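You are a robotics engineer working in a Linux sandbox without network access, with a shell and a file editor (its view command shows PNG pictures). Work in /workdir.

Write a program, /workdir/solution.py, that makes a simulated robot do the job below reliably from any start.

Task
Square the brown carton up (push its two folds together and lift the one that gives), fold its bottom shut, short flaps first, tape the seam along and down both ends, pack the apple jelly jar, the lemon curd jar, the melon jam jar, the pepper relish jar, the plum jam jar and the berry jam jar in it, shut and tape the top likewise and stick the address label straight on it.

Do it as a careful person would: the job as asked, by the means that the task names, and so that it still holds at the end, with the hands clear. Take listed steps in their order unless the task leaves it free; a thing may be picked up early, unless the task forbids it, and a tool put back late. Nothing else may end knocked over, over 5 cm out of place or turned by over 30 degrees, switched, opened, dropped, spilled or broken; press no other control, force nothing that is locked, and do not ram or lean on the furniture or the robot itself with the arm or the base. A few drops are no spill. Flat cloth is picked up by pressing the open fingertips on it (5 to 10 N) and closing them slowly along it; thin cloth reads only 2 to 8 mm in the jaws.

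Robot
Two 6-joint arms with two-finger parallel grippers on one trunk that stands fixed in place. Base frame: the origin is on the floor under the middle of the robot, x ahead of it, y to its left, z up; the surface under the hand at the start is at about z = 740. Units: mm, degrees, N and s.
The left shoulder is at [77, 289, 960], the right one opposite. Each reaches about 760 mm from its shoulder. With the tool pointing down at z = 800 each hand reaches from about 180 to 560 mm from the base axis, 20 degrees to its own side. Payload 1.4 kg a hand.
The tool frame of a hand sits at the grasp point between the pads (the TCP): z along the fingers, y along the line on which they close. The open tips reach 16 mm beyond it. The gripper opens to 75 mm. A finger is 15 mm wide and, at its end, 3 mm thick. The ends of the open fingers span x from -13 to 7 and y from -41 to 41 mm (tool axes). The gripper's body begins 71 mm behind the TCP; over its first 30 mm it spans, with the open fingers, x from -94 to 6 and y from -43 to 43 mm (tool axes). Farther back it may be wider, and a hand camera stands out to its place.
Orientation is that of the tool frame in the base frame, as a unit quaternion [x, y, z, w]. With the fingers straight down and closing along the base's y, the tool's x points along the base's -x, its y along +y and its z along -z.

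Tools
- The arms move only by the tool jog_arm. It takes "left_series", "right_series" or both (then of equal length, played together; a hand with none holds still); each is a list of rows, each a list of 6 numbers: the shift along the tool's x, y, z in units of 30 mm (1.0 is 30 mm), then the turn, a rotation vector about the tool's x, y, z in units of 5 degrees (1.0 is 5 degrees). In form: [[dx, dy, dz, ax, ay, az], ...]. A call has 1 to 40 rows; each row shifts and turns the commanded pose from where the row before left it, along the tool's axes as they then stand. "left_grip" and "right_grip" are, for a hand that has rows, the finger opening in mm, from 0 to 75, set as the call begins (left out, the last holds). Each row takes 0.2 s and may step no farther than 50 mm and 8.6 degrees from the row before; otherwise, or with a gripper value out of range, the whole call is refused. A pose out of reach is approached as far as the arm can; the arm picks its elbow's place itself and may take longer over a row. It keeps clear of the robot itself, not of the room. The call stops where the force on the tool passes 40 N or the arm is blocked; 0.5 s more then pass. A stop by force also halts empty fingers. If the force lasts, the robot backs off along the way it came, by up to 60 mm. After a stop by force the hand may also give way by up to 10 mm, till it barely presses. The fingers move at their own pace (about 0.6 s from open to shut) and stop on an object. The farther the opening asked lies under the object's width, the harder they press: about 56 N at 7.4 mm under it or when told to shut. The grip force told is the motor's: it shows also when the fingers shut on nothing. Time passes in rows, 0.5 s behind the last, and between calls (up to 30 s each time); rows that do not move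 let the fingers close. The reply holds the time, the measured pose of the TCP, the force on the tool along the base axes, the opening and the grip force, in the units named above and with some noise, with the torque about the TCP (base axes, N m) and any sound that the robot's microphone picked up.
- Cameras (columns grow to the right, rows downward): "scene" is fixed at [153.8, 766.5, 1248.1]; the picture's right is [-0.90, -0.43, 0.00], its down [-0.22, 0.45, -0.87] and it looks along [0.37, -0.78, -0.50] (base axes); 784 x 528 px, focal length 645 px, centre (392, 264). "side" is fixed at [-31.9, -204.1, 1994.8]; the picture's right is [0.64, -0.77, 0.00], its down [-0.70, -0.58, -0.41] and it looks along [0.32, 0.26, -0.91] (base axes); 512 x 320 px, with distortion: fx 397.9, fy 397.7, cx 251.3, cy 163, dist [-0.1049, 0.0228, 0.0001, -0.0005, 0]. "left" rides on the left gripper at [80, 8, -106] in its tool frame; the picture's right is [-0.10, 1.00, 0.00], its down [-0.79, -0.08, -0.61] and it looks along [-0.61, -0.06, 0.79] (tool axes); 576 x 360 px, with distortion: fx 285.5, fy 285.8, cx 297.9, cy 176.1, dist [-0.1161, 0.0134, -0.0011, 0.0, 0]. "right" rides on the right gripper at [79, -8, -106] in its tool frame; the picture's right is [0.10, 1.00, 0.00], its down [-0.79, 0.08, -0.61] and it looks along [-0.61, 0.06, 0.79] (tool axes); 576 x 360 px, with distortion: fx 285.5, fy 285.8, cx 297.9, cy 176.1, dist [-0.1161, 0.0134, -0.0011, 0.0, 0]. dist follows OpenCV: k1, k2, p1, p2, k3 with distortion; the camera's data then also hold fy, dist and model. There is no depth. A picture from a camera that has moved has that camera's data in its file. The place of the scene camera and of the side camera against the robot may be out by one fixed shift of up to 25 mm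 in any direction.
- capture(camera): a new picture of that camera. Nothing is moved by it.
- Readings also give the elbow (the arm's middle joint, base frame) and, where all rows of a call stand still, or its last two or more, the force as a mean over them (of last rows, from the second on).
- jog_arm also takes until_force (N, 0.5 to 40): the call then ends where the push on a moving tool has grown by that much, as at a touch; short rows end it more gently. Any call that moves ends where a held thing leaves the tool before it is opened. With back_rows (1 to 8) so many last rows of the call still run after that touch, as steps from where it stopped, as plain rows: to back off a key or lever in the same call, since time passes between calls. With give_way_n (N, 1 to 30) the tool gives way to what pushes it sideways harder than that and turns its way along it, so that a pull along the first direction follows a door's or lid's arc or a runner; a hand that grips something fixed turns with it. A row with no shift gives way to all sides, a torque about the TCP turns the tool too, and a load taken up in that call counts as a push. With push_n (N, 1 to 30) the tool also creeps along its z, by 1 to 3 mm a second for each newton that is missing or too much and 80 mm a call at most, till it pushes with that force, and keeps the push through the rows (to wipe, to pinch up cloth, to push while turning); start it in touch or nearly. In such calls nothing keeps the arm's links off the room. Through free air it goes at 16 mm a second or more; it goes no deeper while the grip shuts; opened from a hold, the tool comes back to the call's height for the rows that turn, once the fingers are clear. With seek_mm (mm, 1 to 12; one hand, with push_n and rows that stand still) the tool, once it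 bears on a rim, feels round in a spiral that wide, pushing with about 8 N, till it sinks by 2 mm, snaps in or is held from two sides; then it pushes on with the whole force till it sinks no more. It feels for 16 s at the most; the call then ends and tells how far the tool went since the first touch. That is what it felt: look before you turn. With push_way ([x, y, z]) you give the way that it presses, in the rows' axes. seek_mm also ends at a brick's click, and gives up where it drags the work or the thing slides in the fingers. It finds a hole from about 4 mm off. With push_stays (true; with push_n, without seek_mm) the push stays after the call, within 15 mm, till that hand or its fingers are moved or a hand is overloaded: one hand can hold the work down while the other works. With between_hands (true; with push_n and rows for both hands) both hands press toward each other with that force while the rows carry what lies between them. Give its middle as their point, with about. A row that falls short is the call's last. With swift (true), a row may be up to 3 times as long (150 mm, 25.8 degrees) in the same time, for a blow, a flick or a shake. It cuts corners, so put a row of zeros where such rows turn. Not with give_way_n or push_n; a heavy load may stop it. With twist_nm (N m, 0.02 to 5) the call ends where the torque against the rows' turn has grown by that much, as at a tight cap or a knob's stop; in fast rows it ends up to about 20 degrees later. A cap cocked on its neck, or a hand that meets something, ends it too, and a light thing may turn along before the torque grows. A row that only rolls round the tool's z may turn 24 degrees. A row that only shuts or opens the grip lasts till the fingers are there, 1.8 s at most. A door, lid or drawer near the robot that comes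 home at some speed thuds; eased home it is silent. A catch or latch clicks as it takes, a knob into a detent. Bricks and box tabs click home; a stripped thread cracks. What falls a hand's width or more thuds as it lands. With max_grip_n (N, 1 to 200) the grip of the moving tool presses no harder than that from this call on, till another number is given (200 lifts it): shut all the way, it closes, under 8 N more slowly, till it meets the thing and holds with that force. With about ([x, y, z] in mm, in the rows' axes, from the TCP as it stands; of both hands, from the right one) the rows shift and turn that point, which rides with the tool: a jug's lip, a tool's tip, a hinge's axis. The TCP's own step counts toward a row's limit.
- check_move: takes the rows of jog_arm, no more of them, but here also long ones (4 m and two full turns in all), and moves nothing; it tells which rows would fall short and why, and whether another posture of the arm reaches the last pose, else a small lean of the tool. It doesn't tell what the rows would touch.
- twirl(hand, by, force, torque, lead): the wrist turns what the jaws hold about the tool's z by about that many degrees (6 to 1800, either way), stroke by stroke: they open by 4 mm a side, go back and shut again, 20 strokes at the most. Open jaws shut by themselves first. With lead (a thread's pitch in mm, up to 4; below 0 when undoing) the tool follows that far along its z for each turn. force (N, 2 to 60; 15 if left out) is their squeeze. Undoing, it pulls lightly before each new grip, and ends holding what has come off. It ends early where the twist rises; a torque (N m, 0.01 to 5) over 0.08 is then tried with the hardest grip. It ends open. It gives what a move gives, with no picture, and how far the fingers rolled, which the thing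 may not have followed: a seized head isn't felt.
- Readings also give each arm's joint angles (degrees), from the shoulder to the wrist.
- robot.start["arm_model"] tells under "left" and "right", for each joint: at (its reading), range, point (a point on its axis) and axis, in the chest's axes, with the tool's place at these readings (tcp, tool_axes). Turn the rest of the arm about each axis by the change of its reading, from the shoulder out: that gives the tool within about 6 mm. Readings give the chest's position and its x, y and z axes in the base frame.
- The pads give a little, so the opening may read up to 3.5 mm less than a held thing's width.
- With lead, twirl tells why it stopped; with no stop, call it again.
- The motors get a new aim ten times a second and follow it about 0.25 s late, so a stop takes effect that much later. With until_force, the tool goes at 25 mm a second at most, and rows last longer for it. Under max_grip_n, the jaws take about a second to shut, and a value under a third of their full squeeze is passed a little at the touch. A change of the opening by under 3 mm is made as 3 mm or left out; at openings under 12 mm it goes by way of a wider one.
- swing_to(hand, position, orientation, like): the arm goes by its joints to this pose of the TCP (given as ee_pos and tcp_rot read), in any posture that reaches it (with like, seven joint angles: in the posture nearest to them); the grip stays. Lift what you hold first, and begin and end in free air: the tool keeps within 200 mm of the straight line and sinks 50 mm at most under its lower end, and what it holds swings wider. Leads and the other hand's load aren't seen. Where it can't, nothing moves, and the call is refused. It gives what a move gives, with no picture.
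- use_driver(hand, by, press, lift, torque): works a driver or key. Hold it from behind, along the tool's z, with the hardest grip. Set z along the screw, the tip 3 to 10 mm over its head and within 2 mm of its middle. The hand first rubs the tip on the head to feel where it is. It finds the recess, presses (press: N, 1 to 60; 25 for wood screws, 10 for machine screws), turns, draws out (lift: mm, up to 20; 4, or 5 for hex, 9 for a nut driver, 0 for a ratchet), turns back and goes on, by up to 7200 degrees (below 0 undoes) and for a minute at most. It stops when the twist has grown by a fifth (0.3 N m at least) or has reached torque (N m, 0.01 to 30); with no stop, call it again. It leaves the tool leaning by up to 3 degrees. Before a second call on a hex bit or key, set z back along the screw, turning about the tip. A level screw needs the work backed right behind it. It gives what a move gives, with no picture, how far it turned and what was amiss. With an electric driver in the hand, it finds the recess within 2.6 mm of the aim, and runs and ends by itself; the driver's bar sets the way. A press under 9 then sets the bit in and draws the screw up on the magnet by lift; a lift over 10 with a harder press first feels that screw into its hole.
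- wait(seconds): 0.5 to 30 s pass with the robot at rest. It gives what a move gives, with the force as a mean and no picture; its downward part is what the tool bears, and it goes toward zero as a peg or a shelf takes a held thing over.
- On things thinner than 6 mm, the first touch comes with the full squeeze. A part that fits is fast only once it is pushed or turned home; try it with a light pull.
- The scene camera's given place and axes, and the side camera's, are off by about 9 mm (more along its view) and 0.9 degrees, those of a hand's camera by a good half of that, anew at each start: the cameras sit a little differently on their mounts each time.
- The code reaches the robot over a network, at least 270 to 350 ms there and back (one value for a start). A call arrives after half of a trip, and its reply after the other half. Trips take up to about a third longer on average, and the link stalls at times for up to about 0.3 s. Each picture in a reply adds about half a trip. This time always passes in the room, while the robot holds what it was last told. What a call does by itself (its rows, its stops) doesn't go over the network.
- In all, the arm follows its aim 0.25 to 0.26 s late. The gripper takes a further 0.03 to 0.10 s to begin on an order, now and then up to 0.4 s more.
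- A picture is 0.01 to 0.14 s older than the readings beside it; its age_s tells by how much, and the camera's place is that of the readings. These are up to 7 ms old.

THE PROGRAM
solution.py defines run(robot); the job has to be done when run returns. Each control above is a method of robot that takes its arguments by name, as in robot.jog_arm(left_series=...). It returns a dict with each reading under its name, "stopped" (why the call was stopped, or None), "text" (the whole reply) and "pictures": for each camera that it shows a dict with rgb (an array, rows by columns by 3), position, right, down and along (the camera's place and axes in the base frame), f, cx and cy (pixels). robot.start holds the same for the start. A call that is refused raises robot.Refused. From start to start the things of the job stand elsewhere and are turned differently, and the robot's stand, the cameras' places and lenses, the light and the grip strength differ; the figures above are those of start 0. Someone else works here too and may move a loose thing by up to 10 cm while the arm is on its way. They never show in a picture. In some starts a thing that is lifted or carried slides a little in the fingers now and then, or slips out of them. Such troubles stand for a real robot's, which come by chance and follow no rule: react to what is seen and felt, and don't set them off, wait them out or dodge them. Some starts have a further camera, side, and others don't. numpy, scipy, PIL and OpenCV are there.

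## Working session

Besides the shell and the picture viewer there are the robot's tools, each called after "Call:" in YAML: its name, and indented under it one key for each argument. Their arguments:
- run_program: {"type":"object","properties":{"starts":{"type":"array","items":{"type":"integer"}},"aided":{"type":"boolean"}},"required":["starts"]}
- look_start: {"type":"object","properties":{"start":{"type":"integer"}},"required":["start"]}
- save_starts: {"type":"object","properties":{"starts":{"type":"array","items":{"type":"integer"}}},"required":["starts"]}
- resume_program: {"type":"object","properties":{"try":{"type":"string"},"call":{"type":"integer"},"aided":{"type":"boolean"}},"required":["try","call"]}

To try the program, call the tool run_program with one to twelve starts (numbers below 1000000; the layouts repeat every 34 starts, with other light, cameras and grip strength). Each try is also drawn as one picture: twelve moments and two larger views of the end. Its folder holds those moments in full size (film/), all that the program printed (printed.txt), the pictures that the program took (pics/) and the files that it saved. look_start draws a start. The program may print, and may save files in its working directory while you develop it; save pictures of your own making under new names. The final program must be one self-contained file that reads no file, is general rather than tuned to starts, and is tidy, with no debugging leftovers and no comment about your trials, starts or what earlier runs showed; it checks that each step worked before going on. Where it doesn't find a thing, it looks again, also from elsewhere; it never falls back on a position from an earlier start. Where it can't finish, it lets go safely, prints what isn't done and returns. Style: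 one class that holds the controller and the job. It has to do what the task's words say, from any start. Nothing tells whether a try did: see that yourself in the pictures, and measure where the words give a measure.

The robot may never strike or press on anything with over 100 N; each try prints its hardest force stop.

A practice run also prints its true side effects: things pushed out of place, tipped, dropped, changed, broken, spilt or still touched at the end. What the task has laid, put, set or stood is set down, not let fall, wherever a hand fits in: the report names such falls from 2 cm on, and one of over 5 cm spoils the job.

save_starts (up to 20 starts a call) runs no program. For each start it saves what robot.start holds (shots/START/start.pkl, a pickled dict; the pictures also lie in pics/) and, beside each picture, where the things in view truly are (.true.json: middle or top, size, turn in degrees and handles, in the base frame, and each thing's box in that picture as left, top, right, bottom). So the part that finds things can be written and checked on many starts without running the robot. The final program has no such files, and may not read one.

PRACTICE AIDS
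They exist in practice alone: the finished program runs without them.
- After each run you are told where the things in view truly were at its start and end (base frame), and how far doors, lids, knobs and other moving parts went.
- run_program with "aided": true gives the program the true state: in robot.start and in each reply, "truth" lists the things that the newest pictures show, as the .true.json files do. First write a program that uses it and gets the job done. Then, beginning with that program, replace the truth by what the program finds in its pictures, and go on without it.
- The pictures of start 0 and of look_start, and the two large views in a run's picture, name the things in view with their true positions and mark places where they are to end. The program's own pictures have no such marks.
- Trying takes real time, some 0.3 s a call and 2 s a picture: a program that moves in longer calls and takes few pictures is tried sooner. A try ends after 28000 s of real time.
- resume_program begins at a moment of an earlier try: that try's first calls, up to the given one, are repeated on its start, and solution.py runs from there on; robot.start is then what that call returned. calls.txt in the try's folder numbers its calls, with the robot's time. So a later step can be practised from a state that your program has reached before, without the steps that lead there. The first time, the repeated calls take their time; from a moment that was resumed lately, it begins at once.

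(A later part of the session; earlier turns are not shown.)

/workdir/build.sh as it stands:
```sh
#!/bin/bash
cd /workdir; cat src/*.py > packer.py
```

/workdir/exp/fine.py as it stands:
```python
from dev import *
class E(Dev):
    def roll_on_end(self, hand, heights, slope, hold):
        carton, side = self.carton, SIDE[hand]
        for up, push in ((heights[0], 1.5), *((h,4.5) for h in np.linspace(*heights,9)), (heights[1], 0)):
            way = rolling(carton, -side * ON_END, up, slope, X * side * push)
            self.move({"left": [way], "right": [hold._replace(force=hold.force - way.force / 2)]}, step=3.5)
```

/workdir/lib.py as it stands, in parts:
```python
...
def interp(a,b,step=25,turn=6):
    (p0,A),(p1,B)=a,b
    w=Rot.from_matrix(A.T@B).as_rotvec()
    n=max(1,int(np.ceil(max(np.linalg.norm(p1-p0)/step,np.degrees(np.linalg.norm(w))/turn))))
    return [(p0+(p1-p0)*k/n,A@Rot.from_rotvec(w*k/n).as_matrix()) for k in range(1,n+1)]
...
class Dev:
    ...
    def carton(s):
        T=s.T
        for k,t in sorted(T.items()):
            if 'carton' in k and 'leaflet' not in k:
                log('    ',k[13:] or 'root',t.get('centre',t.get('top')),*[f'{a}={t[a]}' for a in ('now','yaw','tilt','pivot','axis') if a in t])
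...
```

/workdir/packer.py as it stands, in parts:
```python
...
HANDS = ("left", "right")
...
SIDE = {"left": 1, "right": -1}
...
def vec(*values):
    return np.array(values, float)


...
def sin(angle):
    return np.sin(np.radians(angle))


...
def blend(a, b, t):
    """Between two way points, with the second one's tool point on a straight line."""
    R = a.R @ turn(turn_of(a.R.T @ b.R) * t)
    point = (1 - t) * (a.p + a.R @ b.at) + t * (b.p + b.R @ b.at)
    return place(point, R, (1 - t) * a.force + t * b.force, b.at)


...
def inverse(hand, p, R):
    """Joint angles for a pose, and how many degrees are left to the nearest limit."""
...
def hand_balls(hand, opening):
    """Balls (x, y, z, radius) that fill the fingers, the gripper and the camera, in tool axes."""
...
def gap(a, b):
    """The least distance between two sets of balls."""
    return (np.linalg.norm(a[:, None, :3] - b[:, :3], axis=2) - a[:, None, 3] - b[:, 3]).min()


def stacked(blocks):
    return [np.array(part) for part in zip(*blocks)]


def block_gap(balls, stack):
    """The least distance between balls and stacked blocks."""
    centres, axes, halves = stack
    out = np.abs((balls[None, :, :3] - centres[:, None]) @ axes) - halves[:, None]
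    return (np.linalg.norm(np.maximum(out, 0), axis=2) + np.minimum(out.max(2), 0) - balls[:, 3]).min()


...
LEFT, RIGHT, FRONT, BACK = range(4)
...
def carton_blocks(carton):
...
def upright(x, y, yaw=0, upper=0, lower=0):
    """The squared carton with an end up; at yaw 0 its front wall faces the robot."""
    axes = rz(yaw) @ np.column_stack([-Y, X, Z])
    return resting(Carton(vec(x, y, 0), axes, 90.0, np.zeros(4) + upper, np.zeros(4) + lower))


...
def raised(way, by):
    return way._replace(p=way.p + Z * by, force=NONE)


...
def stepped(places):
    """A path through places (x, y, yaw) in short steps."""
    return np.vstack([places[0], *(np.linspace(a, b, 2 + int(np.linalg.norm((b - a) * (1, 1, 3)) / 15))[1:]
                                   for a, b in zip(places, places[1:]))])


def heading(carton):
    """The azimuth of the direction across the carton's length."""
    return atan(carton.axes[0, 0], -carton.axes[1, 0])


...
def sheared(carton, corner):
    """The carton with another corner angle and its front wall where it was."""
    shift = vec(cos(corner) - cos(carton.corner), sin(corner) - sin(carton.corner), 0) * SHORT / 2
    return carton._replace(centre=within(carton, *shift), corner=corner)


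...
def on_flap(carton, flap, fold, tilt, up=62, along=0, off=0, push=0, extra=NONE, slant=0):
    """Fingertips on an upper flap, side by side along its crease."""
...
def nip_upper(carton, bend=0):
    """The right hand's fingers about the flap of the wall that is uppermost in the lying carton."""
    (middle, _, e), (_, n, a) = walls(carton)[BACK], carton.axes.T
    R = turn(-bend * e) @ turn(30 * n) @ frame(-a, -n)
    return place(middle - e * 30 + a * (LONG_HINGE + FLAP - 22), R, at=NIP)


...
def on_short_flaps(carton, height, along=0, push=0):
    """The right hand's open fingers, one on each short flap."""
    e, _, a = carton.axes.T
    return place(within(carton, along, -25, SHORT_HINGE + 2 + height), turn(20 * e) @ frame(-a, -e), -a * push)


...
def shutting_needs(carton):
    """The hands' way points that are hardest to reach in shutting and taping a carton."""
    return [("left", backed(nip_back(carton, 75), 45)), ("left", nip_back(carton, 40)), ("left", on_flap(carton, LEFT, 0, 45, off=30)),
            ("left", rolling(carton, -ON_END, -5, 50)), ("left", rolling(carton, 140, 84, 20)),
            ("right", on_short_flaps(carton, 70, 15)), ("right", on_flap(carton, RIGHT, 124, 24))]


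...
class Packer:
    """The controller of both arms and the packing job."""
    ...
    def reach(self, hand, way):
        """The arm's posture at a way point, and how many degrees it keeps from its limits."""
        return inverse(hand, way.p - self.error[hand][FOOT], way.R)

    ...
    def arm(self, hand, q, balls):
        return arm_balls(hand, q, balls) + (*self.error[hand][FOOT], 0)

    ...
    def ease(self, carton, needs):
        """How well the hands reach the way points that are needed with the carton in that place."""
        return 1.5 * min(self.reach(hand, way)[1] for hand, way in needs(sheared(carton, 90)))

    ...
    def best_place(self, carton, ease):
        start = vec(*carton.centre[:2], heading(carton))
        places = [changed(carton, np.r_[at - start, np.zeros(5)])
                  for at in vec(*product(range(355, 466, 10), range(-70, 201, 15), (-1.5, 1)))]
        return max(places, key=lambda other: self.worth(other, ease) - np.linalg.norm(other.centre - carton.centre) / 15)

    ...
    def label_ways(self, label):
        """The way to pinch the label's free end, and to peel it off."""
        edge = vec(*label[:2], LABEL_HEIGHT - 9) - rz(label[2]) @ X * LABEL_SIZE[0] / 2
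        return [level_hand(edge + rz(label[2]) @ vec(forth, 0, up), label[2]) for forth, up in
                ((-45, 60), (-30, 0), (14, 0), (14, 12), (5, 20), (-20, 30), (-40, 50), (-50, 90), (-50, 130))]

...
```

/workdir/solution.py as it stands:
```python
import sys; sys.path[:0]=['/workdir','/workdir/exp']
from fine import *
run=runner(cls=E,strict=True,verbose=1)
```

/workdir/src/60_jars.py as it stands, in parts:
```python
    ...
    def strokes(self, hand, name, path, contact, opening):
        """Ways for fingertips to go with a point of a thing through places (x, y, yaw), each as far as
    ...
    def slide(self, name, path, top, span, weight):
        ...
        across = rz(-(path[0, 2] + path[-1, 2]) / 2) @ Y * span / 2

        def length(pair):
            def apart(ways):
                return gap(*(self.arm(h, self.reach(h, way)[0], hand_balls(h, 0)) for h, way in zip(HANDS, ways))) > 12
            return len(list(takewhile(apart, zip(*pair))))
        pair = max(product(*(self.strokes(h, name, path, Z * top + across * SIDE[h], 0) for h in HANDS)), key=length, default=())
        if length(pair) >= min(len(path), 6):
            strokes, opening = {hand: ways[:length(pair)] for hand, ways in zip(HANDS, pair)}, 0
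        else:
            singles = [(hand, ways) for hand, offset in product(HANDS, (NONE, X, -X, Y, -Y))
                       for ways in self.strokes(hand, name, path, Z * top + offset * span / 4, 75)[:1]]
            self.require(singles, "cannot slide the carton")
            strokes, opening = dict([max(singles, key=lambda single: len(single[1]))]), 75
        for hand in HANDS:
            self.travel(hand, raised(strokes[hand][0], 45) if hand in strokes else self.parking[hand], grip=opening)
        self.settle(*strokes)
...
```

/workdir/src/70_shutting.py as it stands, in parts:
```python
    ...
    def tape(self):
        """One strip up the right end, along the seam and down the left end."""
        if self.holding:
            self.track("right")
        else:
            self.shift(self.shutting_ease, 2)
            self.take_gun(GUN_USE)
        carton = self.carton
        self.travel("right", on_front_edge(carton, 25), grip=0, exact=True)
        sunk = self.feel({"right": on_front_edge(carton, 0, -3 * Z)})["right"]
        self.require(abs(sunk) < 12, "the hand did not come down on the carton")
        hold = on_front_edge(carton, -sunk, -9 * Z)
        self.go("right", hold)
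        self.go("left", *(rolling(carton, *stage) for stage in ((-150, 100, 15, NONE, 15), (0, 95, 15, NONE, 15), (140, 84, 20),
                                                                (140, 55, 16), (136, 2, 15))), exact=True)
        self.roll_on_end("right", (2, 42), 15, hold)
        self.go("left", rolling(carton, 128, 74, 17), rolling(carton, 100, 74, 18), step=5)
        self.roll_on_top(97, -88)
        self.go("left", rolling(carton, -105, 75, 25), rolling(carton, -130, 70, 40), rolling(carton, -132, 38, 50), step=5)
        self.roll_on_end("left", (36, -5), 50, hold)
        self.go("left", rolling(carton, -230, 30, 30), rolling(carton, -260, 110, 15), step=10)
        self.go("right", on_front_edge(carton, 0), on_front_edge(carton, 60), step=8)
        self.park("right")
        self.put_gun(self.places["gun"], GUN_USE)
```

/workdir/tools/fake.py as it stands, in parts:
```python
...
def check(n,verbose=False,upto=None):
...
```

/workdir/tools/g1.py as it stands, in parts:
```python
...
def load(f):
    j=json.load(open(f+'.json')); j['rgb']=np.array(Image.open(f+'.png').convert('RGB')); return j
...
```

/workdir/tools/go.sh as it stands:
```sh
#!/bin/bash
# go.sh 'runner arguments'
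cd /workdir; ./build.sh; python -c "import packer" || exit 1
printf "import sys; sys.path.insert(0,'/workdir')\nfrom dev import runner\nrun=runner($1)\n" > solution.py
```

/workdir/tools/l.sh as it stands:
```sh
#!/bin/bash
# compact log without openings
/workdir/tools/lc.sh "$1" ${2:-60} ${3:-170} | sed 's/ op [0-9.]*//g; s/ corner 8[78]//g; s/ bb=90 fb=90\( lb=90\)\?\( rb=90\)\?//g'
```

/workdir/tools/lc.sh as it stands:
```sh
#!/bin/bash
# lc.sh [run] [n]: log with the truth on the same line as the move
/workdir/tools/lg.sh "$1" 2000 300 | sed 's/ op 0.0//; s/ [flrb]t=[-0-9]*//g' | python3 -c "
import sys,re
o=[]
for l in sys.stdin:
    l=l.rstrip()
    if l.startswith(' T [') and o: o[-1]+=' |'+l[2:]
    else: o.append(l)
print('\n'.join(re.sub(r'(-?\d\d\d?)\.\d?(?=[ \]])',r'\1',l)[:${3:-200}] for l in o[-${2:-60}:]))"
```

```bash
cd /workdir; cat > tmp/s19.py <<'E'
import sys,pickle; sys.path.insert(0,'/workdir')
from packer import *
np.set_printoptions(precision=1,suppress=True,linewidth=200)
p=Packer.__new__(Packer); import glob
print(glob.glob('/workdir/runs/112_start0/*.state'))
p.__dict__.update(pickle.load(open('/workdir/runs/112_start0/19.state','rb')))
print(p.places, p.carton.centre, heading(p.carton))
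hand=np.vstack([p.arm("right", p.reach("right", way)[0], hand_balls("right", 44)) for way in p.label_ways(p.places["label"])])
for x in (380,410,440):
  for y in (-10,20,50,80,110):
    c=upright(x,y,0,90,90)
    print(x,y,round(block_gap(hand, stacked(carton_blocks(c)))),round(p.ease(c,label_needs)))
E
python tmp/s19.py; tail -30 runs/112_start0/log.txt | cut -c1-200
```

```text
['/workdir/runs/112_start0/18_960.state', '/workdir/runs/112_start0/17_891.state', '/workdir/runs/112_start0/19_971.state', '/workdir/runs/112_start0/19_966.state', '/workdir/runs/112_start0/19.state', '/workdir/runs/112_start0/18.state']
{'table edge': array([188. ,   0. ,   0.6]), 'leaflet': array([661.3, 182. ,   0.6]), 'gun': array([400.7, 454.3,   5.5]), 'label': array([ 547.2, -157.2,    0.4])} [411.5  23.2 793.5] -1.3000426780276932
380 -10 2 36
380 20 2 42
380 50 11 47
380 80 33 48
380 110 60 45
410 -10 2 28
410 20 2 35
410 50 11 40
410 80 33 40
410 110 60 37
440 -10 2 17
440 20 2 26
440 50 11 32
440 80 33 31
440 110 60 27
   960 gun 0.82 0.86
   960 locate gun 36 True [400.7 454.3   5.5] moved [-2.7 -1.  -0.3] err [1.4 1.5 0.3]
   T end [413.4  22.8 791.7] yaw -1.3 tilt 0 corner 87 bt=90 lt=90 rt=90
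   cpu 1.46
MARK 19 call 962 t 2153.0
== 19 make room for the label
       963 park:1216 l [ 397.7  360.9 1182. ] miss [8.  2.8 8.7] op 74.6
       964 inspect:1252 r [ 504.6 -188.5  943.7] miss [ 2.2  1.6 -0.3] op 0.0
       965 inspect:1253 r [ 505.3 -188.   943.6] miss [ 2.9  2.  -0.4] op 0.0
   966 label 0.85 0.88
   966 locate label 36 True [ 545.4 -157.1    0.4] moved [-1.9  0.1  0. ] err [-1.8  0.7  0.2]
       967 park:1216 l [ 397.7  360.7 1183.6] miss [ 8.   2.6 10.3] op 74.6
       968 inspect:1252 r [417.9 -51.4 952.9] miss [ 0.4  0.6 -6.9] op 0.0
       969 inspect:1253 r [418.1 -51.2 952.9] miss [ 0.6  0.9 -6.9] op 0.0
   971 carton 36 0.76
   E 971 track [413.3  21.7 793.5] yaw -1.2 corner 93 [88.5 90.8 90.  99.2]
   T track [413.2  22.3 791.7] yaw -1.5 tilt 0 corner 87 bt=90 ft=90 lt=90 rb=90 rt=90
       972 slide:1516 l [413.5 101.5 890.3] miss [ 0.4 -0.2 -1.7] op 0.0
       973 slide:1516 r [412.4 -53.8 887.7] miss [-1.1  4.5 -4.3] op 0.0
       974 slide:1517 l [414.1 100.8 890.5] miss [ 1.  -0.9 -1.5] op 0.0 r [411.5 -59.2 891.4] miss [-2.  -0.9 -0.6] op 0.0
       975 slide:1517 l [412.7 101.6 890.8] miss [-0.3 -0.1 -1.2] op 0.0 r [415.  -59.8 893.5] miss [ 1.5 -1.4  1.5] op 0.0
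       976 slide:1518 l [407.2 105.7 847.5] miss [-5.8  4.   0.5] op 0.0 r [407.3 -63.1 849.3] miss [-6.2 -4.8  2.3] op 0.0
       977 slide:1518 l [407.2 105.7 847.5] miss [-5.8  4.   0. ] op 0.0 r [407.2 -63.3 849.5] miss [-6.3 -5.   0.1] op 0.0
   977 feel {'left': -0.5, 'right': -2.5}
       978 slide:1524 l [413.6 154.3 847.7] miss [-1.6  9.3  0.2] op 0.0 r [412.2 -14.1 850.1] miss [-2.6  0.9  0.6] op 0.0
       979 slide:1528 l [415.8 145.8 847.8] miss [-0.6  7.3  0.3] op 0.0 r [419.1 -22.  850.1] miss [ 2.5 -6.4  0.7] op 0.0
   !! 980  ['right hand out of reach, approached as far as the arm can: row 3 (row 3: the arm would meet the other arm; short by 6.0 mm and 1.0 degrees)']
   980 TROUBLE make room for the label a place was out of reach
     at ['make_room_for_label:2016', 'shift:1671', 'slide:1528', 'move:1053', 'play:1041']
   T trouble [424.   63.2 791.8] yaw 0.2 tilt 0 corner 87 bt=90 ft=90 lt=90 rb=90 rt=90
```

```bash
cd /workdir; python - <<'E'
import sys
sys.path.insert(0,'tools'); from sub import *
cut('60','        def length(pair):','            strokes, opening = {hand: ways','''        def length(pair):
            """For how many steps two strokes keep the arms apart, and a little more the wider apart they are."""
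            gaps = (gap(*(self.arm(h, self.reach(h, way)[0], hand_balls(h, 0)) for h, way in zip(HANDS, ways))) for ways in zip(*pair))
            gaps = list(takewhile(lambda apart: apart > 22, gaps))
            return len(gaps) + min([*gaps, 45]) / 50
        pair = max(product(*(self.strokes(h, name, path, Z * top + across * SIDE[h], 0) for h in HANDS)), key=length, default=())
        if length(pair) >= min(len(path), 6):
''')
sub('60','{hand: ways[:length(pair)] for','{hand: ways[:int(length(pair))] for')
E
sed -n 30,48p src/60_jars.py; ./build.sh; cat >> tmp/s19.py <<'E'
path=stepped([vec(413,22,-1),vec(415,65,0)])
S={h:p.strokes(h,'carton',path,Z*847+Y*80*SIDE[h],0) for h in HANDS}
for h in HANDS: print(h,[(len(w),(w[0].R[:,2]*10).round()) for w in S[h]])
print(np.array([[gap(*(p.arm(h,p.reach(h,w[0])[0],hand_balls(h,0)) for h,w in zip(HANDS,(a,b)))) for a in S['left']] for b in S['right']]).round())
E
python tmp/s19.py | tail -15
```

```text
        return sorted(filter(len, strokes), key=lambda ways: -len(ways) - room(ways[0], ways[-1]) / 10)[:12]

    def slide(self, name, path, top, span, weight):
        """Press on top of a thing and slide it along a path: with both hands, span apart, if they
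        can, else with one. Gives the place reached."""
        path = np.array(list(takewhile(lambda at: abs(at[2] - path[0, 2]) < 64, path)))
        across = rz(-(path[0, 2] + path[-1, 2]) / 2) @ Y * span / 2

        def length(pair):
            """For how many steps two strokes keep the arms apart, and a little more the wider apart they are."""
            gaps = (gap(*(self.arm(h, self.reach(h, way)[0], hand_balls(h, 0)) for h, way in zip(HANDS, ways))) for ways in zip(*pair))
            gaps = list(takewhile(lambda apart: apart > 22, gaps))
            return len(gaps) + min([*gaps, 45]) / 50
        pair = max(product(*(self.strokes(h, name, path, Z * top + across * SIDE[h], 0) for h in HANDS)), key=length, default=())
        if length(pair) >= min(len(path), 6):
            strokes, opening = {hand: ways[:int(length(pair))] for hand, ways in zip(HANDS, pair)}, 0
        else:
            singles = [(hand, ways) for hand, offset in product(HANDS, (NONE, X, -X, Y, -Y))
                       for ways in self.strokes(hand, name, path, Z * top + offset * span / 4, 75)[:1]]
440 110 60 27
left [(4, array([ -0.,  -3., -10.])), (4, array([-1., -5., -9.])), (4, array([  0.,  -3., -10.])), (4, array([ 1., -5., -9.])), (4, array([  1.,  -2., -10.])), (4, array([ 2., -4., -9.])), (4, array([  2.,  -2., -10.])), (4, array([ 4., -3., -9.])), (4, array([  2.,  -1., -10.])), (4, array([ 4., -2., -9.])), (4, array([  3.,   0., -10.])), (4, array([ 5.,  0., -9.]))]
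right [(4, array([ 4., -2., -9.])), (4, array([ 5.,  0., -9.])), (4, array([ 4.,  2., -9.])), (4, array([ 4.,  3., -9.])), (4, array([ 2.,  4., -9.])), (4, array([ 1.,  5., -9.])), (4, array([-1.,  5., -9.])), (4, array([  2.,   2., -10.])), (4, array([  2.,   1., -10.])), (4, array([  1.,   2., -10.])), (4, array([  3.,   0., -10.])), (4, array([  0.,   3., -10.]))]
[[28. 57. 26. 56. 23. 51. 21. 38. 18. 20. 15. -0.]
 [47. 70. 45. 69. 43. 65. 40. 58. 37. 39. 34. 19.]
 [45. 67. 47. 68. 42. 63. 47. 63. 54. 59. 51. 39.]
 [41. 65. 43. 66. 40. 60. 45. 60. 57. 63. 63. 56.]
 [44. 67. 41. 64. 41. 60. 48. 61. 61. 63. 65. 65.]
 [51. 74. 45. 68. 47. 65. 55. 67. 64. 69. 69. 69.]
 [45. 68. 49. 72. 44. 66. 48. 64. 58. 67. 69. 70.]
 [25. 48. 32. 53. 26. 46. 27. 44. 30. 46. 27. 35.]
 [34. 57. 33. 64. 32. 59. 30. 55. 27. 50. 24. 32.]
 [20. 45. 22. 46. 18. 40. 27. 40. 32. 43. 29. 38.]
 [31. 69. 30. 69. 29. 66. 27. 61. 24. 47. 21. 29.]
 [28. 51. 21. 45. 24. 41. 32. 44. 33. 48. 29. 40.]]
```

```bash
cd /workdir; for d in runs/082_* runs/084_* runs/110_* runs/111_* runs/112_*; do echo $d $(stat -c '%y' $d/solution.py | cut -c12-19) $(stat -c '%w' $d/log.txt 2>/dev/null | cut -c12-19) $(stat -c '%y' $d/log.txt 2>/dev/null| cut -c12-19) $(stat -c '%y' $d/calls.txt | cut -c12-19) $(wc -l < $d/calls.txt); done; nproc; grep cpu runs/084_start0/log.txt runs/095_start0/log.txt runs/110_start0/log.txt; ls runs/112_start0
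```

```text
runs/082_start0 23:57:08 23:57:10 23:59:44 00:00:00 65
runs/082_start10 23:57:12 23:57:15 23:59:38 00:00:00 64
runs/082_start13 23:58:47 23:58:50 00:00:50 00:00:00 65
runs/082_start14 23:58:49 23:58:54 00:00:37 00:00:00 64
runs/082_start19 23:58:48 23:58:54 00:00:37 00:00:00 63
runs/082_start23 23:58:01 23:58:03 00:00:09 00:00:00 64
runs/082_start27 23:58:02 23:58:04 00:00:08 00:00:00 64
runs/082_start3 23:57:59 23:58:01 00:00:03 00:00:00 63
runs/082_start5 23:57:10 23:57:13 23:59:38 00:00:00 64
runs/082_start6 23:58:05 23:58:07 00:00:08 00:00:00 64
runs/082_start8 23:57:13 23:57:16 23:59:36 00:00:00 64
runs/082_start9 23:58:51 23:58:56 00:00:48 00:00:00 65
runs/084_start0 01:28:18 01:28:21 01:39:34 00:00:00 242
runs/084_start27 01:28:19 01:28:22 01:45:12 00:00:00 423
runs/084_start3 01:28:18 01:28:21 01:46:20 00:00:00 428
runs/110_start0 04:55:51 04:55:52 05:16:20 00:00:00 955
runs/111_start0 05:19:03 05:36:36 05:36:49 00:00:00 966
runs/112_start0 05:38:57 05:49:29 05:54:10 00:00:00 981
2
runs/084_start0/log.txt:   cpu 52.18
runs/084_start0/log.txt:   cpu 10.03
runs/084_start0/log.txt:   cpu 6.29
runs/084_start0/log.txt:    log('==',k,text); t=time.process_time(); step(); s.tell('end'); s.index=k+1; log('   cpu',time.process_time()-t); s.mark(str(k+1))
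runs/095_start0/log.txt:   cpu 7.42
runs/095_start0/log.txt:   cpu 3.97
runs/095_start0/log.txt:   cpu 4.04
runs/110_start0/log.txt:   cpu 17.44
runs/110_start0/log.txt:   cpu 10.52
runs/110_start0/log.txt:   cpu 1.98
runs/110_start0/log.txt:   cpu 3.05
runs/110_start0/log.txt:   cpu 1.08
runs/110_start0/log.txt:   cpu 4.83
17_891.state
18.state
18_960.state
19.state
19_966.state
19_971.state
calls.txt
film
film.png
log.txt
pics
printed.txt
solution.py
track891.pkl
track971.pkl
```

```bash
cd /workdir; cat tools/fake.py; cat build.sh
```

```text
"""Offline check of the planners: perfect robot, places known."""
import sys,pickle,time,traceback; sys.path.insert(0,'/workdir')
from packer import *
np.set_printoptions(precision=0,suppress=True,linewidth=200)
LAY=pickle.load(open('/workdir/tmp/layouts.pkl','rb'))
class Rb:
    class Refused(Exception): pass
    def __init__(s,st): s.start=st
class Fake(Packer):
    def __init__(s,n,verbose=False):
        s.q={}; s.op={h:75. for h in HANDS}; s.n=n; s.verbose=verbose
        st=pickle.load(open(f'/workdir/shots/{n}/start.pkl','rb')); super().__init__(Rb(st))
        s.rowsum=0; s.calls=0; s.pics=0; s.worst={}
    def joints(s,h):
        return s.q[h] if h in s.q else super().joints(h)
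    def pose(s,h): return s.way[h][:2] if h in s.way else super().pose(h)
    def opening(s,h): return s.op[h]
    def low(s,k,v):
        if v<s.worst.get(k,(1e9,))[0]: s.worst[k]=(v,[f.name+':'+str(f.lineno) for f in traceback.extract_stack()[::-1] if f.filename.endswith('packer.py') and f.name not in('move','go','play','aims_along','feel')][:2])
    def aims_along(s,h,ways):
        s.pend=getattr(s,'pend',{}); s.pend[h]=list(ways); return super().aims_along(h,ways)
    def play(s,aims,grip=None,rest=1):
        s.calls+=1; s.rowsum+=max(map(len,aims.values()))+rest; pend=getattr(s,'pend',{}); s.pend={}
        for h,o in (grip or {}).items(): s.op[h]=o
        for h in aims: s.q[h]=s.meant[h]
        n=max([len(w) for w in pend.values()]+[0])
        for k in range(0,n,2):
            W={h:(pend[h][min(k,len(pend[h])-1)] if h in pend else s.way[h]) for h in HANDS}; A={}
            for h in HANDS:
                q,m=inverse(h,*W[h][:2]); A[h]=arm_balls(h,q,s.balls(h))
                if h in pend:
                    s.low('reach',m)
                    s.low('body',block_gap(A[h][:-3],stacked(ROBOT_BODY)))
                    for name,(x,y,yaw) in s.places.items():
                        if name in(s.holding,'flat','table edge',getattr(s,'target',None)): continue
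                        s.low(name if name not in JAR_HUES else 'jar',block_gap(A[h][:-3],stacked(placed_blocks(KINDS[name].solid,vec(x,y,0),rz(yaw)))))
            s.low('arms',gap(A['left'],A['right']))
    def settle(s,*h): s.calls+=1; s.rowsum+=3
    def look(s,*c): s.pics+=len(c); return []
    def locate(s,name,views,reach): s.target=name; return True
    def fitted(s,views,guess,reach): return guess,1.
    def take(s,hand,name,width,weight=0,centre=NONE,balls=()):
        s.op[hand]=width; s.holding,s.load[hand],s.carried[hand]=name,(weight,centre),np.reshape(balls,(-1,4))
    def feel(s,ways,tries=2):
        s.move({h:[w] for h,w in ways.items()},step=5); return dict.fromkeys(ways,0.)
    def survey(s):
        s.choose_parking(s.view_of("scene",s.robot.start["pictures"]["scene"])); s.park(*HANDS)
        s.places={k:v.copy() for k,v in LAY[s.n].items()}
def check(n,verbose=False,upto=None):
    d=Fake(n,verbose); out=[]; t0=time.process_time()
    for text,step in d.steps()[:upto]:
        d.worst={}; t=time.process_time(); c=d.calls
        try: step()
        except d.Failed as e:
            out.append(f'   FAILED {text}: {e} '+str([f.name+':'+str(f.lineno) for f in traceback.extract_tb(e.__traceback__)][1:])); break
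        finally:
            bad={k:(round(v),w) for k,(v,w) in d.worst.items() if v<{'reach':2,'arms':-3,'body':3}.get(k,3)}
            if bad or verbose: out.append(f'   {text}: cpu {time.process_time()-t:.0f} calls {d.calls-c} {bad} '+(f'carton {d.carton.centre}' if d.carton and verbose else ''))
    print(n,f'cpu {time.process_time()-t0:.0f} calls {d.calls} rows {d.rowsum} pics {d.pics}',*out,sep='\n',flush=True)
    return d
if __name__=='__main__':
    a=[x for x in sys.argv[1:] if x!='-v']; upto=None
    if a and a[0].startswith('u'): upto=int(a.pop(0)[1:])
    for n in map(int,a): check(n,'-v' in sys.argv,upto)
#!/bin/bash
cd /workdir; cat src/*.py > packer.py
```

```bash
cd /workdir; grep -n "set_down\|take\|pack:" runs/110_start0/log.txt | head -90 | cut -c1-130 | sed 's/ op [0-9.]*//'
```

```text
12:   608 take right lemon curd 49.8 miss [ 0.9 -0.2 -1.3]
19:   633 take right apple jelly 49.5 miss [ 2.7 -1.6  0.5]
27:   657 take right pepper relish 50.2 miss [ 1.  -1.3 -0.7]
37:   680 take right melon jam 49.5 miss [ 5.1 -1.1 -0.9]
46:   704 take right plum jam 49.5 miss [ 1.9 -2.6 -0.6]
55:   731 take right berry jam 49.5 miss [-0.7 -0.6 -1.5]
56:       740 set_down:1483 r [410.2 -11.8 803.5] miss [2.1 2.2 5.5]
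58:       742 set_down:1485 r [406.3 -13.  789.3] miss [-1.8  1.   1.3]
61:       745 pack:1609 r [379.  -17.  972.6] miss [-1.1 -3.9 -2.4]
76:       757 take:1472 l [303.9  50.3 902.1] miss [-1.7 -1.6  1.1]
77:   757 take left carton's flap 2.6 miss [-1.7 -1.6  1.1]
110:       787 take:1472 r [334.9 -49.6 902.6] miss [-0.9  0.8  1.6]
111:   787 take right carton's flap 2.6 miss [-0.9  0.8  1.6]
153:       826 take:1472 l [492.3 106.8 890.8] miss [-0.3 -1.7 -3.9]
154:   826 take left carton's flap 2.6 miss [-0.3 -1.7 -3.9]
192:       861 take_gun:1865 l [337.6 456.8 746. ] miss [-0.4  1.1  1.2]
193:       862 take_gun:1865 l [337.  456.5 745.3] miss [-1.   0.7  0.5]
194:       863 take:1472 l [337.3 456.3 744.3] miss [-0.7  0.6 -0.4]
195:   863 take left gun 21.8 miss [-1.7  0.  -1.3]
196:       864 take_gun:1868 l [340.9 458.2 765.5] miss [2.9 2.5 0.8]
293:       948 set_down:1483 l [338.9 457.4 753.7] miss [0.9 1.6 0.9]
295:       950 set_down:1485 l [338.6 453.4 745.5] miss [ 0.6 -2.3  2.7]
```

```bash
cd /workdir; sed -i 's/self.roll_on_end("left", (36, -5), 50, hold)/self.roll_on_end("left", (36, -1), 50, hold)/' src/70_shutting.py; ./build.sh; sed -i 's/np.reshape(balls,(-1,4))$/np.reshape(balls,(-1,4)); s.taken=hand,s.way[hand],width/' tools/fake.py; (OMP_NUM_THREADS=1 nohup python tools/fake.py $(seq 0 2 33) > tmp/fakeA.txt 2>&1 &); (OMP_NUM_THREADS=1 nohup python tools/fake.py $(seq 1 2 33) > tmp/fakeB.txt 2>&1 &) ; tools/go.sh "strict=True,verbose=1,split=True"
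```

```text
(no output)
```

Call:
resume_program:
  try: "112_start0"
  call: 962
  aided: true

```text
start 0: the program ran to its end; ended at 2330 s after 70 calls; force stops 0; side effects: none; picture: runs/113_start0/film.png
truly, at the start (base frame, mm): brown carton middle [380.0, 230.0, 742.0], turned -90.0 degrees; apple jelly jar middle [265.0, -85.0, 761.0], turned -99.0 degrees; brown carton inside top [335.0, 230.0, 818.0], turned -90.0 degrees; lemon curd jar middle [234.0, -181.0, 761.0], turned -174.0 degrees; melon jam jar middle [347.0, -85.0, 761.0], turned -81.0 degrees; pepper relish jar middle [356.0, -225.0, 761.0], turned -9.0 degrees; plum jam jar middle [450.0, -66.0, 761.0], turned -143.0 degrees; berry jam jar middle [552.0, 11.0, 761.0], turned 52.0 degrees; address label middle [550.0, -160.0, 815.0], turned -90.0 degrees; brown carton back bottom flap middle [291.0, 80.0, 751.0], turned to 0.0 degrees (shut 90.0, open 0.0); brown carton back wall middle [380.0, 80.0, 751.0], turned to 178.0 degrees (shut 90.0, open 0.0); brown carton right bottom flap middle [295.0, 50.0, 744.0], turned to -0.0 degrees (shut 90.0, open 0.0); brown carton right wall middle [380.0, 50.0, 744.0], turned to 2.0 degrees (shut 90.0, open 0.0); brown carton front bottom flap middle [291.0, 230.0, 742.0], turned to 0.0 degrees (shut 90.0, open 0.0); brown carton back top flap middle [469.0, 80.0, 751.0], turned to 0.0 degrees (shut 90.0, open 0.0); brown carton left bottom flap middle [295.0, 260.0, 748.0], turned to 0.0 degrees (shut 90.0, open 0.0)
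truly, at the end (base frame, mm): brown carton middle [499.0, 70.0, 792.0], turned -92.0 degrees; address label middle [461.0, 69.0, 845.0], turned -2.0 degrees; brown carton right wall middle [419.0, -38.0, 792.0], turned to 87.4 degrees (shut 90.0, open 0.0); label feeder middle [576.0, -160.0, 777.0], turned -90.0 degrees; brown carton right top flap middle [419.0, 1.0, 839.0], turned to 89.9 degrees (shut 90.0, open 0.0); brown carton left top flap middle [426.0, 138.0, 839.0], turned to 89.9 degrees (shut 90.0, open 0.0); red tape gun middle [389.0, 448.0, 769.0], turned 5.0 degrees; brown carton left wall middle [426.0, 176.0, 792.0], turned to 87.4 degrees (shut 90.0, open 0.0); brown carton back top flap middle [384.0, 67.0, 843.0], turned to 90.0 degrees (shut 90.0, open 0.0)
truly, parts that move: brown carton back bottom flap turns from 90 (shut) to 0 (open) degrees: 0 at the start, 0 to 0 on the way, 0 at the end; brown carton back wall turns from 90 (shut) to 0 (open) degrees: 178 at the start, 92.6 to 178 on the way, 92.6 at the end; brown carton right bottom flap turns from 90 (shut) to 0 (open) degrees: -0 at the start, -0 to -0 on the way, -0 at the end; brown carton right wall turns from 90 (shut) to 0 (open) degrees: 2 at the start, 2 to 87.4 on the way, 87.4 at the end; brown carton front bottom flap turns from 90 (shut) to 0 (open) degrees: 0 at the start, 0 to 0 on the way, 0 at the end; brown carton back top flap turns from 90 (shut) to 0 (open) degrees: 0 at the start, 0 to 90.3 on the way, 90 at the end; brown carton left bottom flap turns from 90 (shut) to 0 (open) degrees: 0 at the start, 0 to 0 on the way, 0 at the end; brown carton right top flap turns from 90 (shut) to 0 (open) degrees: 90 at the start, 89.8 to 90 on the way, 89.9 at the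 end
```

View /workdir/runs/113_start0/film.png

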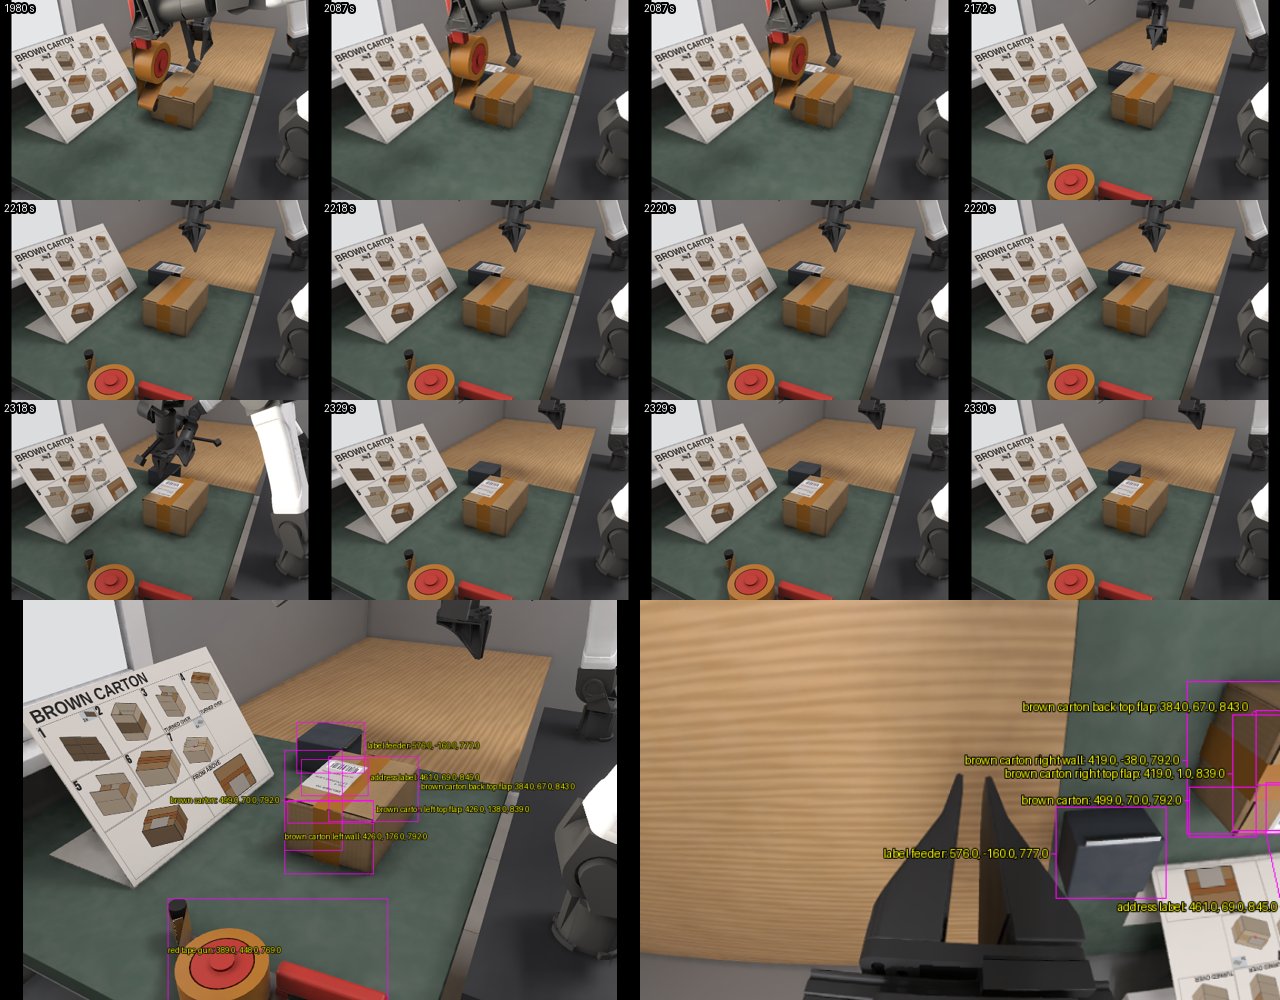

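```bash
cd /workdir; tools/l.sh "" 90 150 | grep -v "carton 36\| E [0-9]" | tail -62; cat tmp/fakeA.txt tmp/fakeB.txt | cut -c1-260
```

```text
== 19 make room for the label
 966 locate label 36 True [545 -157 0.4] moved [-1.9 0.3 -0. ] err [-1.8 0.8 0.2]
 T track [413 22 791] yaw -1.4
 972 slide:1517 l [413 101 890] miss [0.4 -0.8 -1.2]
 973 slide:1517 r [413 -54 887] miss [-0. 3.6 -4.5]
 974 slide:1518 l [412 101 893] miss [-0.2 -0.8 1.4] r [411 -57 892] miss [-1.5 0.4 0.8]
 975 slide:1518 l [414 100 893] miss [1.1 -1.5 1.2] r [412 -59 893] miss [-0.4 -1.3 1.2]
 976 slide:1519 l [408 105 847] miss [-4.6 3.1 0.4] r [407 -66 849] miss [-6.1 -8.8 2.4]
 977 slide:1519 l [408 105 847] miss [-4.7 3. -0. ] r [406 -66 849] miss [-6.3 -8.9 0.1]
 977 feel {'left': -0.3, 'right': -2.5}
 978 slide:1525 l [415 153 847] miss [-0.1 8.6 0.4] r [412 -17 850] miss [-1.8 -2.6 0.9]
 979 slide:1529 l [415 149 847] miss [-0.2 10 0.5] r [412 -17 849] miss [-3.3 -4.6 0.4]
 980 slide:1529 l [415 147 847] miss [0. 11 0.3] r [412 -17 849] miss [-4.5 -6.5 0.3]
 981 slide:1530 l [417 137 895] miss [2.5 1.4 -2.1] r [419 -12 900] miss [1.8 -1.5 0.8]
 T track [419 71 791] yaw -1.3
 T end [419 71 791] yaw -1.3
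MARK 20 call 988 t 2221.3
== 20 stick the label on
 989 approach:1435 r [444 -159 864 ] miss [1.2 -1.7 -2. ]
 990 approach:1435 r [443 -159 863] miss [-0. -2.1 -2.4]
 991 approach:1435 r [444 -159 867] miss [0.7 -1.4 1.2]
 992 locate label 24 True [544 -156 0.1] moved [-1.2 0.2 -0.3] err [-3. 1. -0.1]
 993 stick_label:2024 r [459 -153 808] miss [2.5 3. 2.5]
 994 stick_label:2024 r [454 -159 803] miss [-2.3 -2.1 -2.5]
 995 stick_label:2024 r [460 -157 807 ] miss [3.1 -0.4 1. ]
 996 stick_label:2025 r [504 -155 811] miss [3.3 1.8 5.4]
 997 take:1472 r [513 -152 826] miss [12 3.9 20]
 997 take right address label 0.3 miss [12 3.9 20]
 998 stick_label:2027 r [510 -154 827] miss [8.9 2.4 9.8]
 999 stick_label:2027 r [496 -156 830] miss [3.8 0.7 4.6]
 1000 stick_label:2027 r [468 -157 836] miss [1.2 -0.2 0.5]
 1001 stick_label:2027 r [446 -156 856] miss [-1.2 0.4 0.8]
 1002 stick_label:2027 r [438 -155 898 ] miss [1.1 1.3 2. ]
 1003 stick_label:2027 r [436 -156 937] miss [-0.6 0.2 1.3]
 1004 stick_label:2029 r [451 49 953] miss [0. 0.6 6.1]
 1005 stick_label:2029 r [451 49 947] miss [-0.8 1. 0.3]
 1006 stick_label:2030 r [452 48 920] miss [1. 0. 3.7]
 1007 stick_label:2030 r [453 48 919] miss [1.3 -0.4 2.4]
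 1008 stick_label:2030 r [451 47 915] miss [-0.6 -1.3 -1.3]
 1009 stick_label:2031 r [452 48 907] miss [1.1 -0.3 2.3]
 1010 stick_label:2031 r [452 42 894] miss [0.6 -0.3 2.1]
 1011 stick_label:2031 r [453 34 874 ] miss [1.9 0.3 2. ]
 1012 stick_label:2031 r [453 32 858] miss [1.9 1. 3.4]
 1013 stick_label:2033 l [452 108 876] miss [0. -0.4 -0.9]
 1014 stick_label:2034 l [445 111 848] miss [-7. 2.8 1.7]
 1015 stick_label:2034 l [446 110 849] miss [-6. 1.7 2.7]
 1016 stick_label:2035 l [453 107 861] miss [0.9 -0.7 -0.7]
 1017 stick_label:2035 l [452 76 872] miss [-0.1 -0.6 0.2]
 1018 stick_label:2035 l [446 79 848] miss [-5.8 2.8 1.9]
 1019 stick_label:2035 l [447 78 849] miss [-4.7 1.8 2.8]
 1020 release:1479 r [452 32 858] miss [1.1 1. 3.5]
 1021 stick_label:2037 r [448 -61 879] miss [-1.6 -0.3 -7.1]
 1022 stick_label:2038 l [452 76 866] miss [-0.3 -0.2 -5.4]
 1023 stick_label:2038 l [451 29 873] miss [0.4 -0.9 1.4]
 1024 stick_label:2038 l [446 33 848] miss [-5.5 2.9 1.8]
 1025 stick_label:2038 l [446 32 849] miss [-4.6 2.1 2.3]
 1026 stick_label:2039 l [454 128 912] miss [0.9 -0.6 -4.5]
 T end [419 71 791] yaw -1.6
MARK 21 call 1028 t 2319.4
== 21 draw the hands back
 T end [419 71 791] yaw -1.6 tilt 1
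MARK 22 call 1032 t 2330.3
0
cpu 100 calls 485 rows 5525 pics 66
   square the carton up: cpu 10 calls 24 {'label': (-4, ['square_up:1730']), 'gun': (-5, ['square_up:1727'])} 
2
cpu 105 calls 485 rows 5497 pics 66
4
cpu 94 calls 496 rows 5570 pics 67
6
cpu 90 calls 487 rows 5579 pics 65
8
cpu 77 calls 487 rows 5435 pics 66
   stand the carton up: cpu 7 calls 10 {'reach': (-23, ['stand_up:1767'])} 
   fold the bottom's long flaps: cpu 1 calls 27 {'reach': (-1, ['fold_front_flap:1830', 'fold_long_flaps:1850'])} 
   set the carton upright: cpu 20 calls 20 {'arms': (-5, ['travel:1166', 'slide:1517'])} 
10
cpu 69 calls 474 rows 5324 pics 64
   square the carton up: cpu 6 calls 24 {'gun': (2, ['square_up:1727'])} 
12
cpu 81 calls 485 rows 5558 pics 65
   square the carton up: cpu 13 calls 35 {'label': (-2, ['square_up:1727']), 'gun': (-1, ['square_up:1752'])} 
1
cpu 92 calls 485 rows 5498 pics 66
   square the carton up: cpu 10 calls 24 {'label': (-4, ['square_up:1730']), 'gun': (-1, ['square_up:1727'])} 
3
cpu 126 calls 498 rows 5606 pics 67
   make room for the label: cpu 12 calls 17 {'arms': (-10, ['travel:1166', 'slide:1517'])} 
5
cpu 106 calls 509 rows 5695 pics 70
   move the jars aside: cpu 7 calls 77 {'reach': (-5, ['travel:1166', 'clear_table:1589'])} 
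   stand the carton up: cpu 8 calls 10 {'reach': (-16, ['stand_up:1767'])} 
   fold the bottom's long flaps: cpu 2 calls 27 {'reach': (0, ['fold_front_flap:1830', 'fold_long_flaps:1850'])} 
   make room for the label: cpu 11 calls 17 {'arms': (-11, ['travel:1166', 'slide:1517'])} 
7
cpu 80 calls 485 rows 5521 pics 66
   square the carton up: cpu 8 calls 24 {'label': (-3, ['square_up:1727'])} 
9
cpu 68 calls 487 rows 5509 pics 66
   move the jars aside: cpu 5 calls 77 {'reach': (-5, ['travel:1166', 'clear_table:1589'])} 
   stand the carton up: cpu 8 calls 10 {'reach': (-8, ['stand_up:1767'])} 
11
cpu 69 calls 474 rows 5480 pics 64
   square the carton up: cpu 7 calls 24 {'label': (1, ['square_up:1727'])} 
13
cpu 82 calls 496 rows 5563 pics 68
   move the jars aside: cpu 5 calls 77 {'reach': (-5, ['travel:1166', 'clear_table:1589'])} 
```

```bash
cd /workdir; sleep 420; cat tmp/fakeA.txt tmp/fakeB.txt | cut -c1-230 | grep -v "^cpu" | awk '/^[0-9]+$/{n=$0; next} n>13{print n, $0}'; cat > tmp/su.py <<'E'
import sys; sys.path.insert(0,'/workdir/tools'); sys.path.insert(0,'/workdir')
from fake import *
for n in map(int,sys.argv[1:]):
    d=check(n,False,3); c=d.carton
    goal = sheared(d.best_place(upright(400, -10), d.shutting_ease), c.corner)
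    risen = goal._replace(centre=vec(goal.centre[0], c.centre[1], goal.centre[2]))
    start, up, end = nip_upper(c, 15), nip_upper(risen), nip_upper(goal)
    print(c.centre,goal.centre,d.places['table edge'],d.places['label'])
    for w in [start,*(raised(blend(start, up, t), 60 * sin(180 * t) + 10 * t) for t in np.linspace(0.2, 1, 5)),raised(end, 10)]:
        print('  ',w.p,*d.reach('right',w))
E
python tmp/su.py 8 5
```

```text
18    stand the carton up: cpu 7 calls 10 {'reach': (-37, ['stand_up:1767'])} 
18    fold the bottom's long flaps: cpu 1 calls 27 {'reach': (-3, ['fold_front_flap:1830', 'fold_long_flaps:1850'])} 
18    set the carton upright: cpu 20 calls 20 {'reach': (1, ['travel:1166', 'inspect:1252']), 'arms': (-6, ['travel:1166', 'slide:1517'])} 
20    square the carton up: cpu 8 calls 24 {'gun': (-5, ['square_up:1752'])} 
20    stand the carton up: cpu 8 calls 10 {'reach': (-4, ['travel:1166', 'stand_up:1764'])} 
20    put the tape gun back: cpu 1 calls 13 {'leaflet': (0, ['set_down:1485', 'put_gun:1874'])} 
17    move the jars aside: cpu 6 calls 66 {'reach': (-2, ['travel:1166', 'clear_table:1589']), 'label': (-9, ['pick_jar:1544', 'clear_table:1588'])} 
21    move the jars aside: cpu 6 calls 66 {'leaflet': (1, ['pick_jar:1547', 'clear_table:1588'])} 
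21    square the carton up: cpu 13 calls 35 {'label': (0, ['follow:1740', 'square_up:1744'])} 
8
cpu 13 calls 92 rows 880 pics 14
[510.  91. 796.] [411. -63. 866.] [336.   0.   0.] [ 755. -114.   -4.]
   [400.  60. 852.] [ 60.  44. 129. -69. 119. -75.] 19.47182790333497
   [412.  60. 914.] [ 57.  24. 122. -29. 111. -63.] 49.32950083050893
   [425.  60. 963.] [ 52.  19. 104.   5. 100. -55.] 40.296314258601505
   [438.  60. 990.] [ 47.  25.  82.  32.  89. -50.] 28.884639427903338
   [451.  59. 995.] [ 42.  38.  54.  57.  78. -47.] 15.09329711801513
   [464.  59. 986.] [ 38.  61.  14.  85.  67. -46.] -22.677583500681237
   [464. -95. 986.] [ 22.  34.  59.  74.  63. -64.] 13.862437313414347
5
cpu 15 calls 103 rows 972 pics 16
   move the jars aside: cpu 7 calls 77 {'reach': (-5, ['travel:1166', 'clear_table:1589'])} 
[470.  91. 796.] [401. -63. 866.] [330.   0.   0.] [662. -61.  -3.]
   [360.  60. 852.] [ 66.  42. 134. -71. 124. -73.] 17.498201864335584
   [378.  60. 914.] [ 61.  21. 127. -29. 115. -61.] 48.176139666158036
   [397.  60. 963.] [ 55.  15. 109.   5. 103. -53.] 42.47443523899341
   [416.  60. 990.] [ 49.  21.  86.  31.  91. -48.] 31.27107377273512
   [435.  59. 995.] [ 44.  34.  60.  54.  79. -46.] 18.161744969040797
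   [454.  59. 986.] [ 39.  60.  14.  86.  68. -46.] -15.503736264258066
   [454. -95. 986.] [ 22.  32.  63.  72.  63. -63.] 15.749634071758067
```

```bash
cd /workdir; cat > tmp/su2.py <<'E'
import sys; sys.path.insert(0,'/workdir')
from packer import *
np.set_printoptions(precision=0,suppress=True,linewidth=200)
for x in (390,410,430,445):
  for y in (-70,-40,-10,20):
    c=upright(x,y,0)
    def pushing(fold, push=0, off=0):
        return on_flap(c, FRONT, fold, np.interp(fold, (0, 90), (35, 22)), 62, -30, off, push)
    print(x,y,[round(inverse(h,w.p,w.R)[1]) for h,w in shutting_needs(c)], [ (round(inverse('right',w.p,w.R)[1])) for w in (on_short_flaps(c,105,15),on_short_flaps(c,80,18),raised(pushing(0,off=22),38),pushing(0,off=22),pushing(92))], inverse('right',*on_short_flaps(c,105,15)[:2])[0])
E
python tmp/su2.py; python - <<'E'
import pickle
L=pickle.load(open('/workdir/tmp/layouts.pkl','rb'))
print(sorted((round(L[n]['table edge'][0]),n) for n in range(34)))
E
```

```text
390 -70 [16, 8, 35, 18, 8, 22, 38] [14, 20, 23, 32, 33] [ 37.  15.  74.  74. 102.  36.]
390 -40 [18, 12, 31, 17, 17, 20, 37] [11, 18, 21, 30, 29] [ 41.  20.  68.  77. 103.  39.]
390 -10 [20, 17, 26, 17, 22, 17, 35] [8, 15, 19, 28, 25] [ 44.  26.  59.  80. 104.  43.]
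390 20 [22, 24, 21, 18, 27, 13, 33] [3, 11, 15, 24, 20] [ 47.  33.  48.  85. 105.  46.]
410 -70 [19, 9, 33, 21, 6, 21, 36] [13, 19, 25, 34, 31] [ 36.  19.  69.  75. 101.  34.]
410 -40 [21, 13, 29, 20, 15, 19, 34] [10, 17, 23, 32, 27] [ 39.  24.  62.  78. 102.  37.]
410 -10 [23, 18, 25, 20, 21, 16, 32] [6, 14, 20, 29, 22] [ 42.  30.  53.  82. 103.  41.]
410 20 [22, 24, 20, 21, 26, 12, 30] [0, 9, 16, 25, 17] [ 45.  38.  39.  88. 104.  44.]
430 -70 [22, 9, 30, 24, 2, 20, 33] [11, 18, 27, 35, 28] [ 34.  23.  63.  77. 101.  32.]
430 -40 [23, 13, 27, 24, 13, 18, 31] [8, 15, 24, 33, 24] [ 37.  29.  55.  80. 102.  36.]
430 -10 [26, 18, 22, 24, 20, 14, 29] [3, 12, 21, 30, 19] [ 41.  35.  45.  85. 103.  39.]
430 20 [22, 24, 18, 24, 24, 9, 27] [-6, 6, 17, 26, 13] [ 44.  47.  24.  94. 104.  42.]
445 -70 [24, 10, 27, 27, -6, 19, 31] [10, 17, 28, 36, 26] [ 33.  27.  58.  78. 101.  31.]
445 -40 [25, 14, 25, 26, 11, 16, 29] [6, 14, 25, 34, 22] [ 36.  32.  50.  82. 102.  34.]
445 -10 [27, 19, 21, 26, 18, 12, 27] [0, 10, 22, 30, 17] [ 39.  40.  36.  88. 103.  38.]
445 20 [22, 24, 16, 27, 23, 6, 24] [-11, 3, 17, 25, 10] [ 42.  53.  14.  99. 103.  40.]
[(174, 1), (174, 21), (192, 0), (192, 7), (204, 11), (204, 33), (210, 23), (216, 22), (228, 2), (228, 28), (234, 25), (246, 12), (252, 20), (252, 32), (258, 10), (258, 16), (264, 30), (270, 13), (270, 17), (276, 14), (276, 26), (288, 4), (288, 15), (288, 19), (288, 29), (288, 31), (294, 3), (312, 6), (312, 27), (318, 9), (330, 5), (336, 8), (348, 18), (354, 24)]
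```

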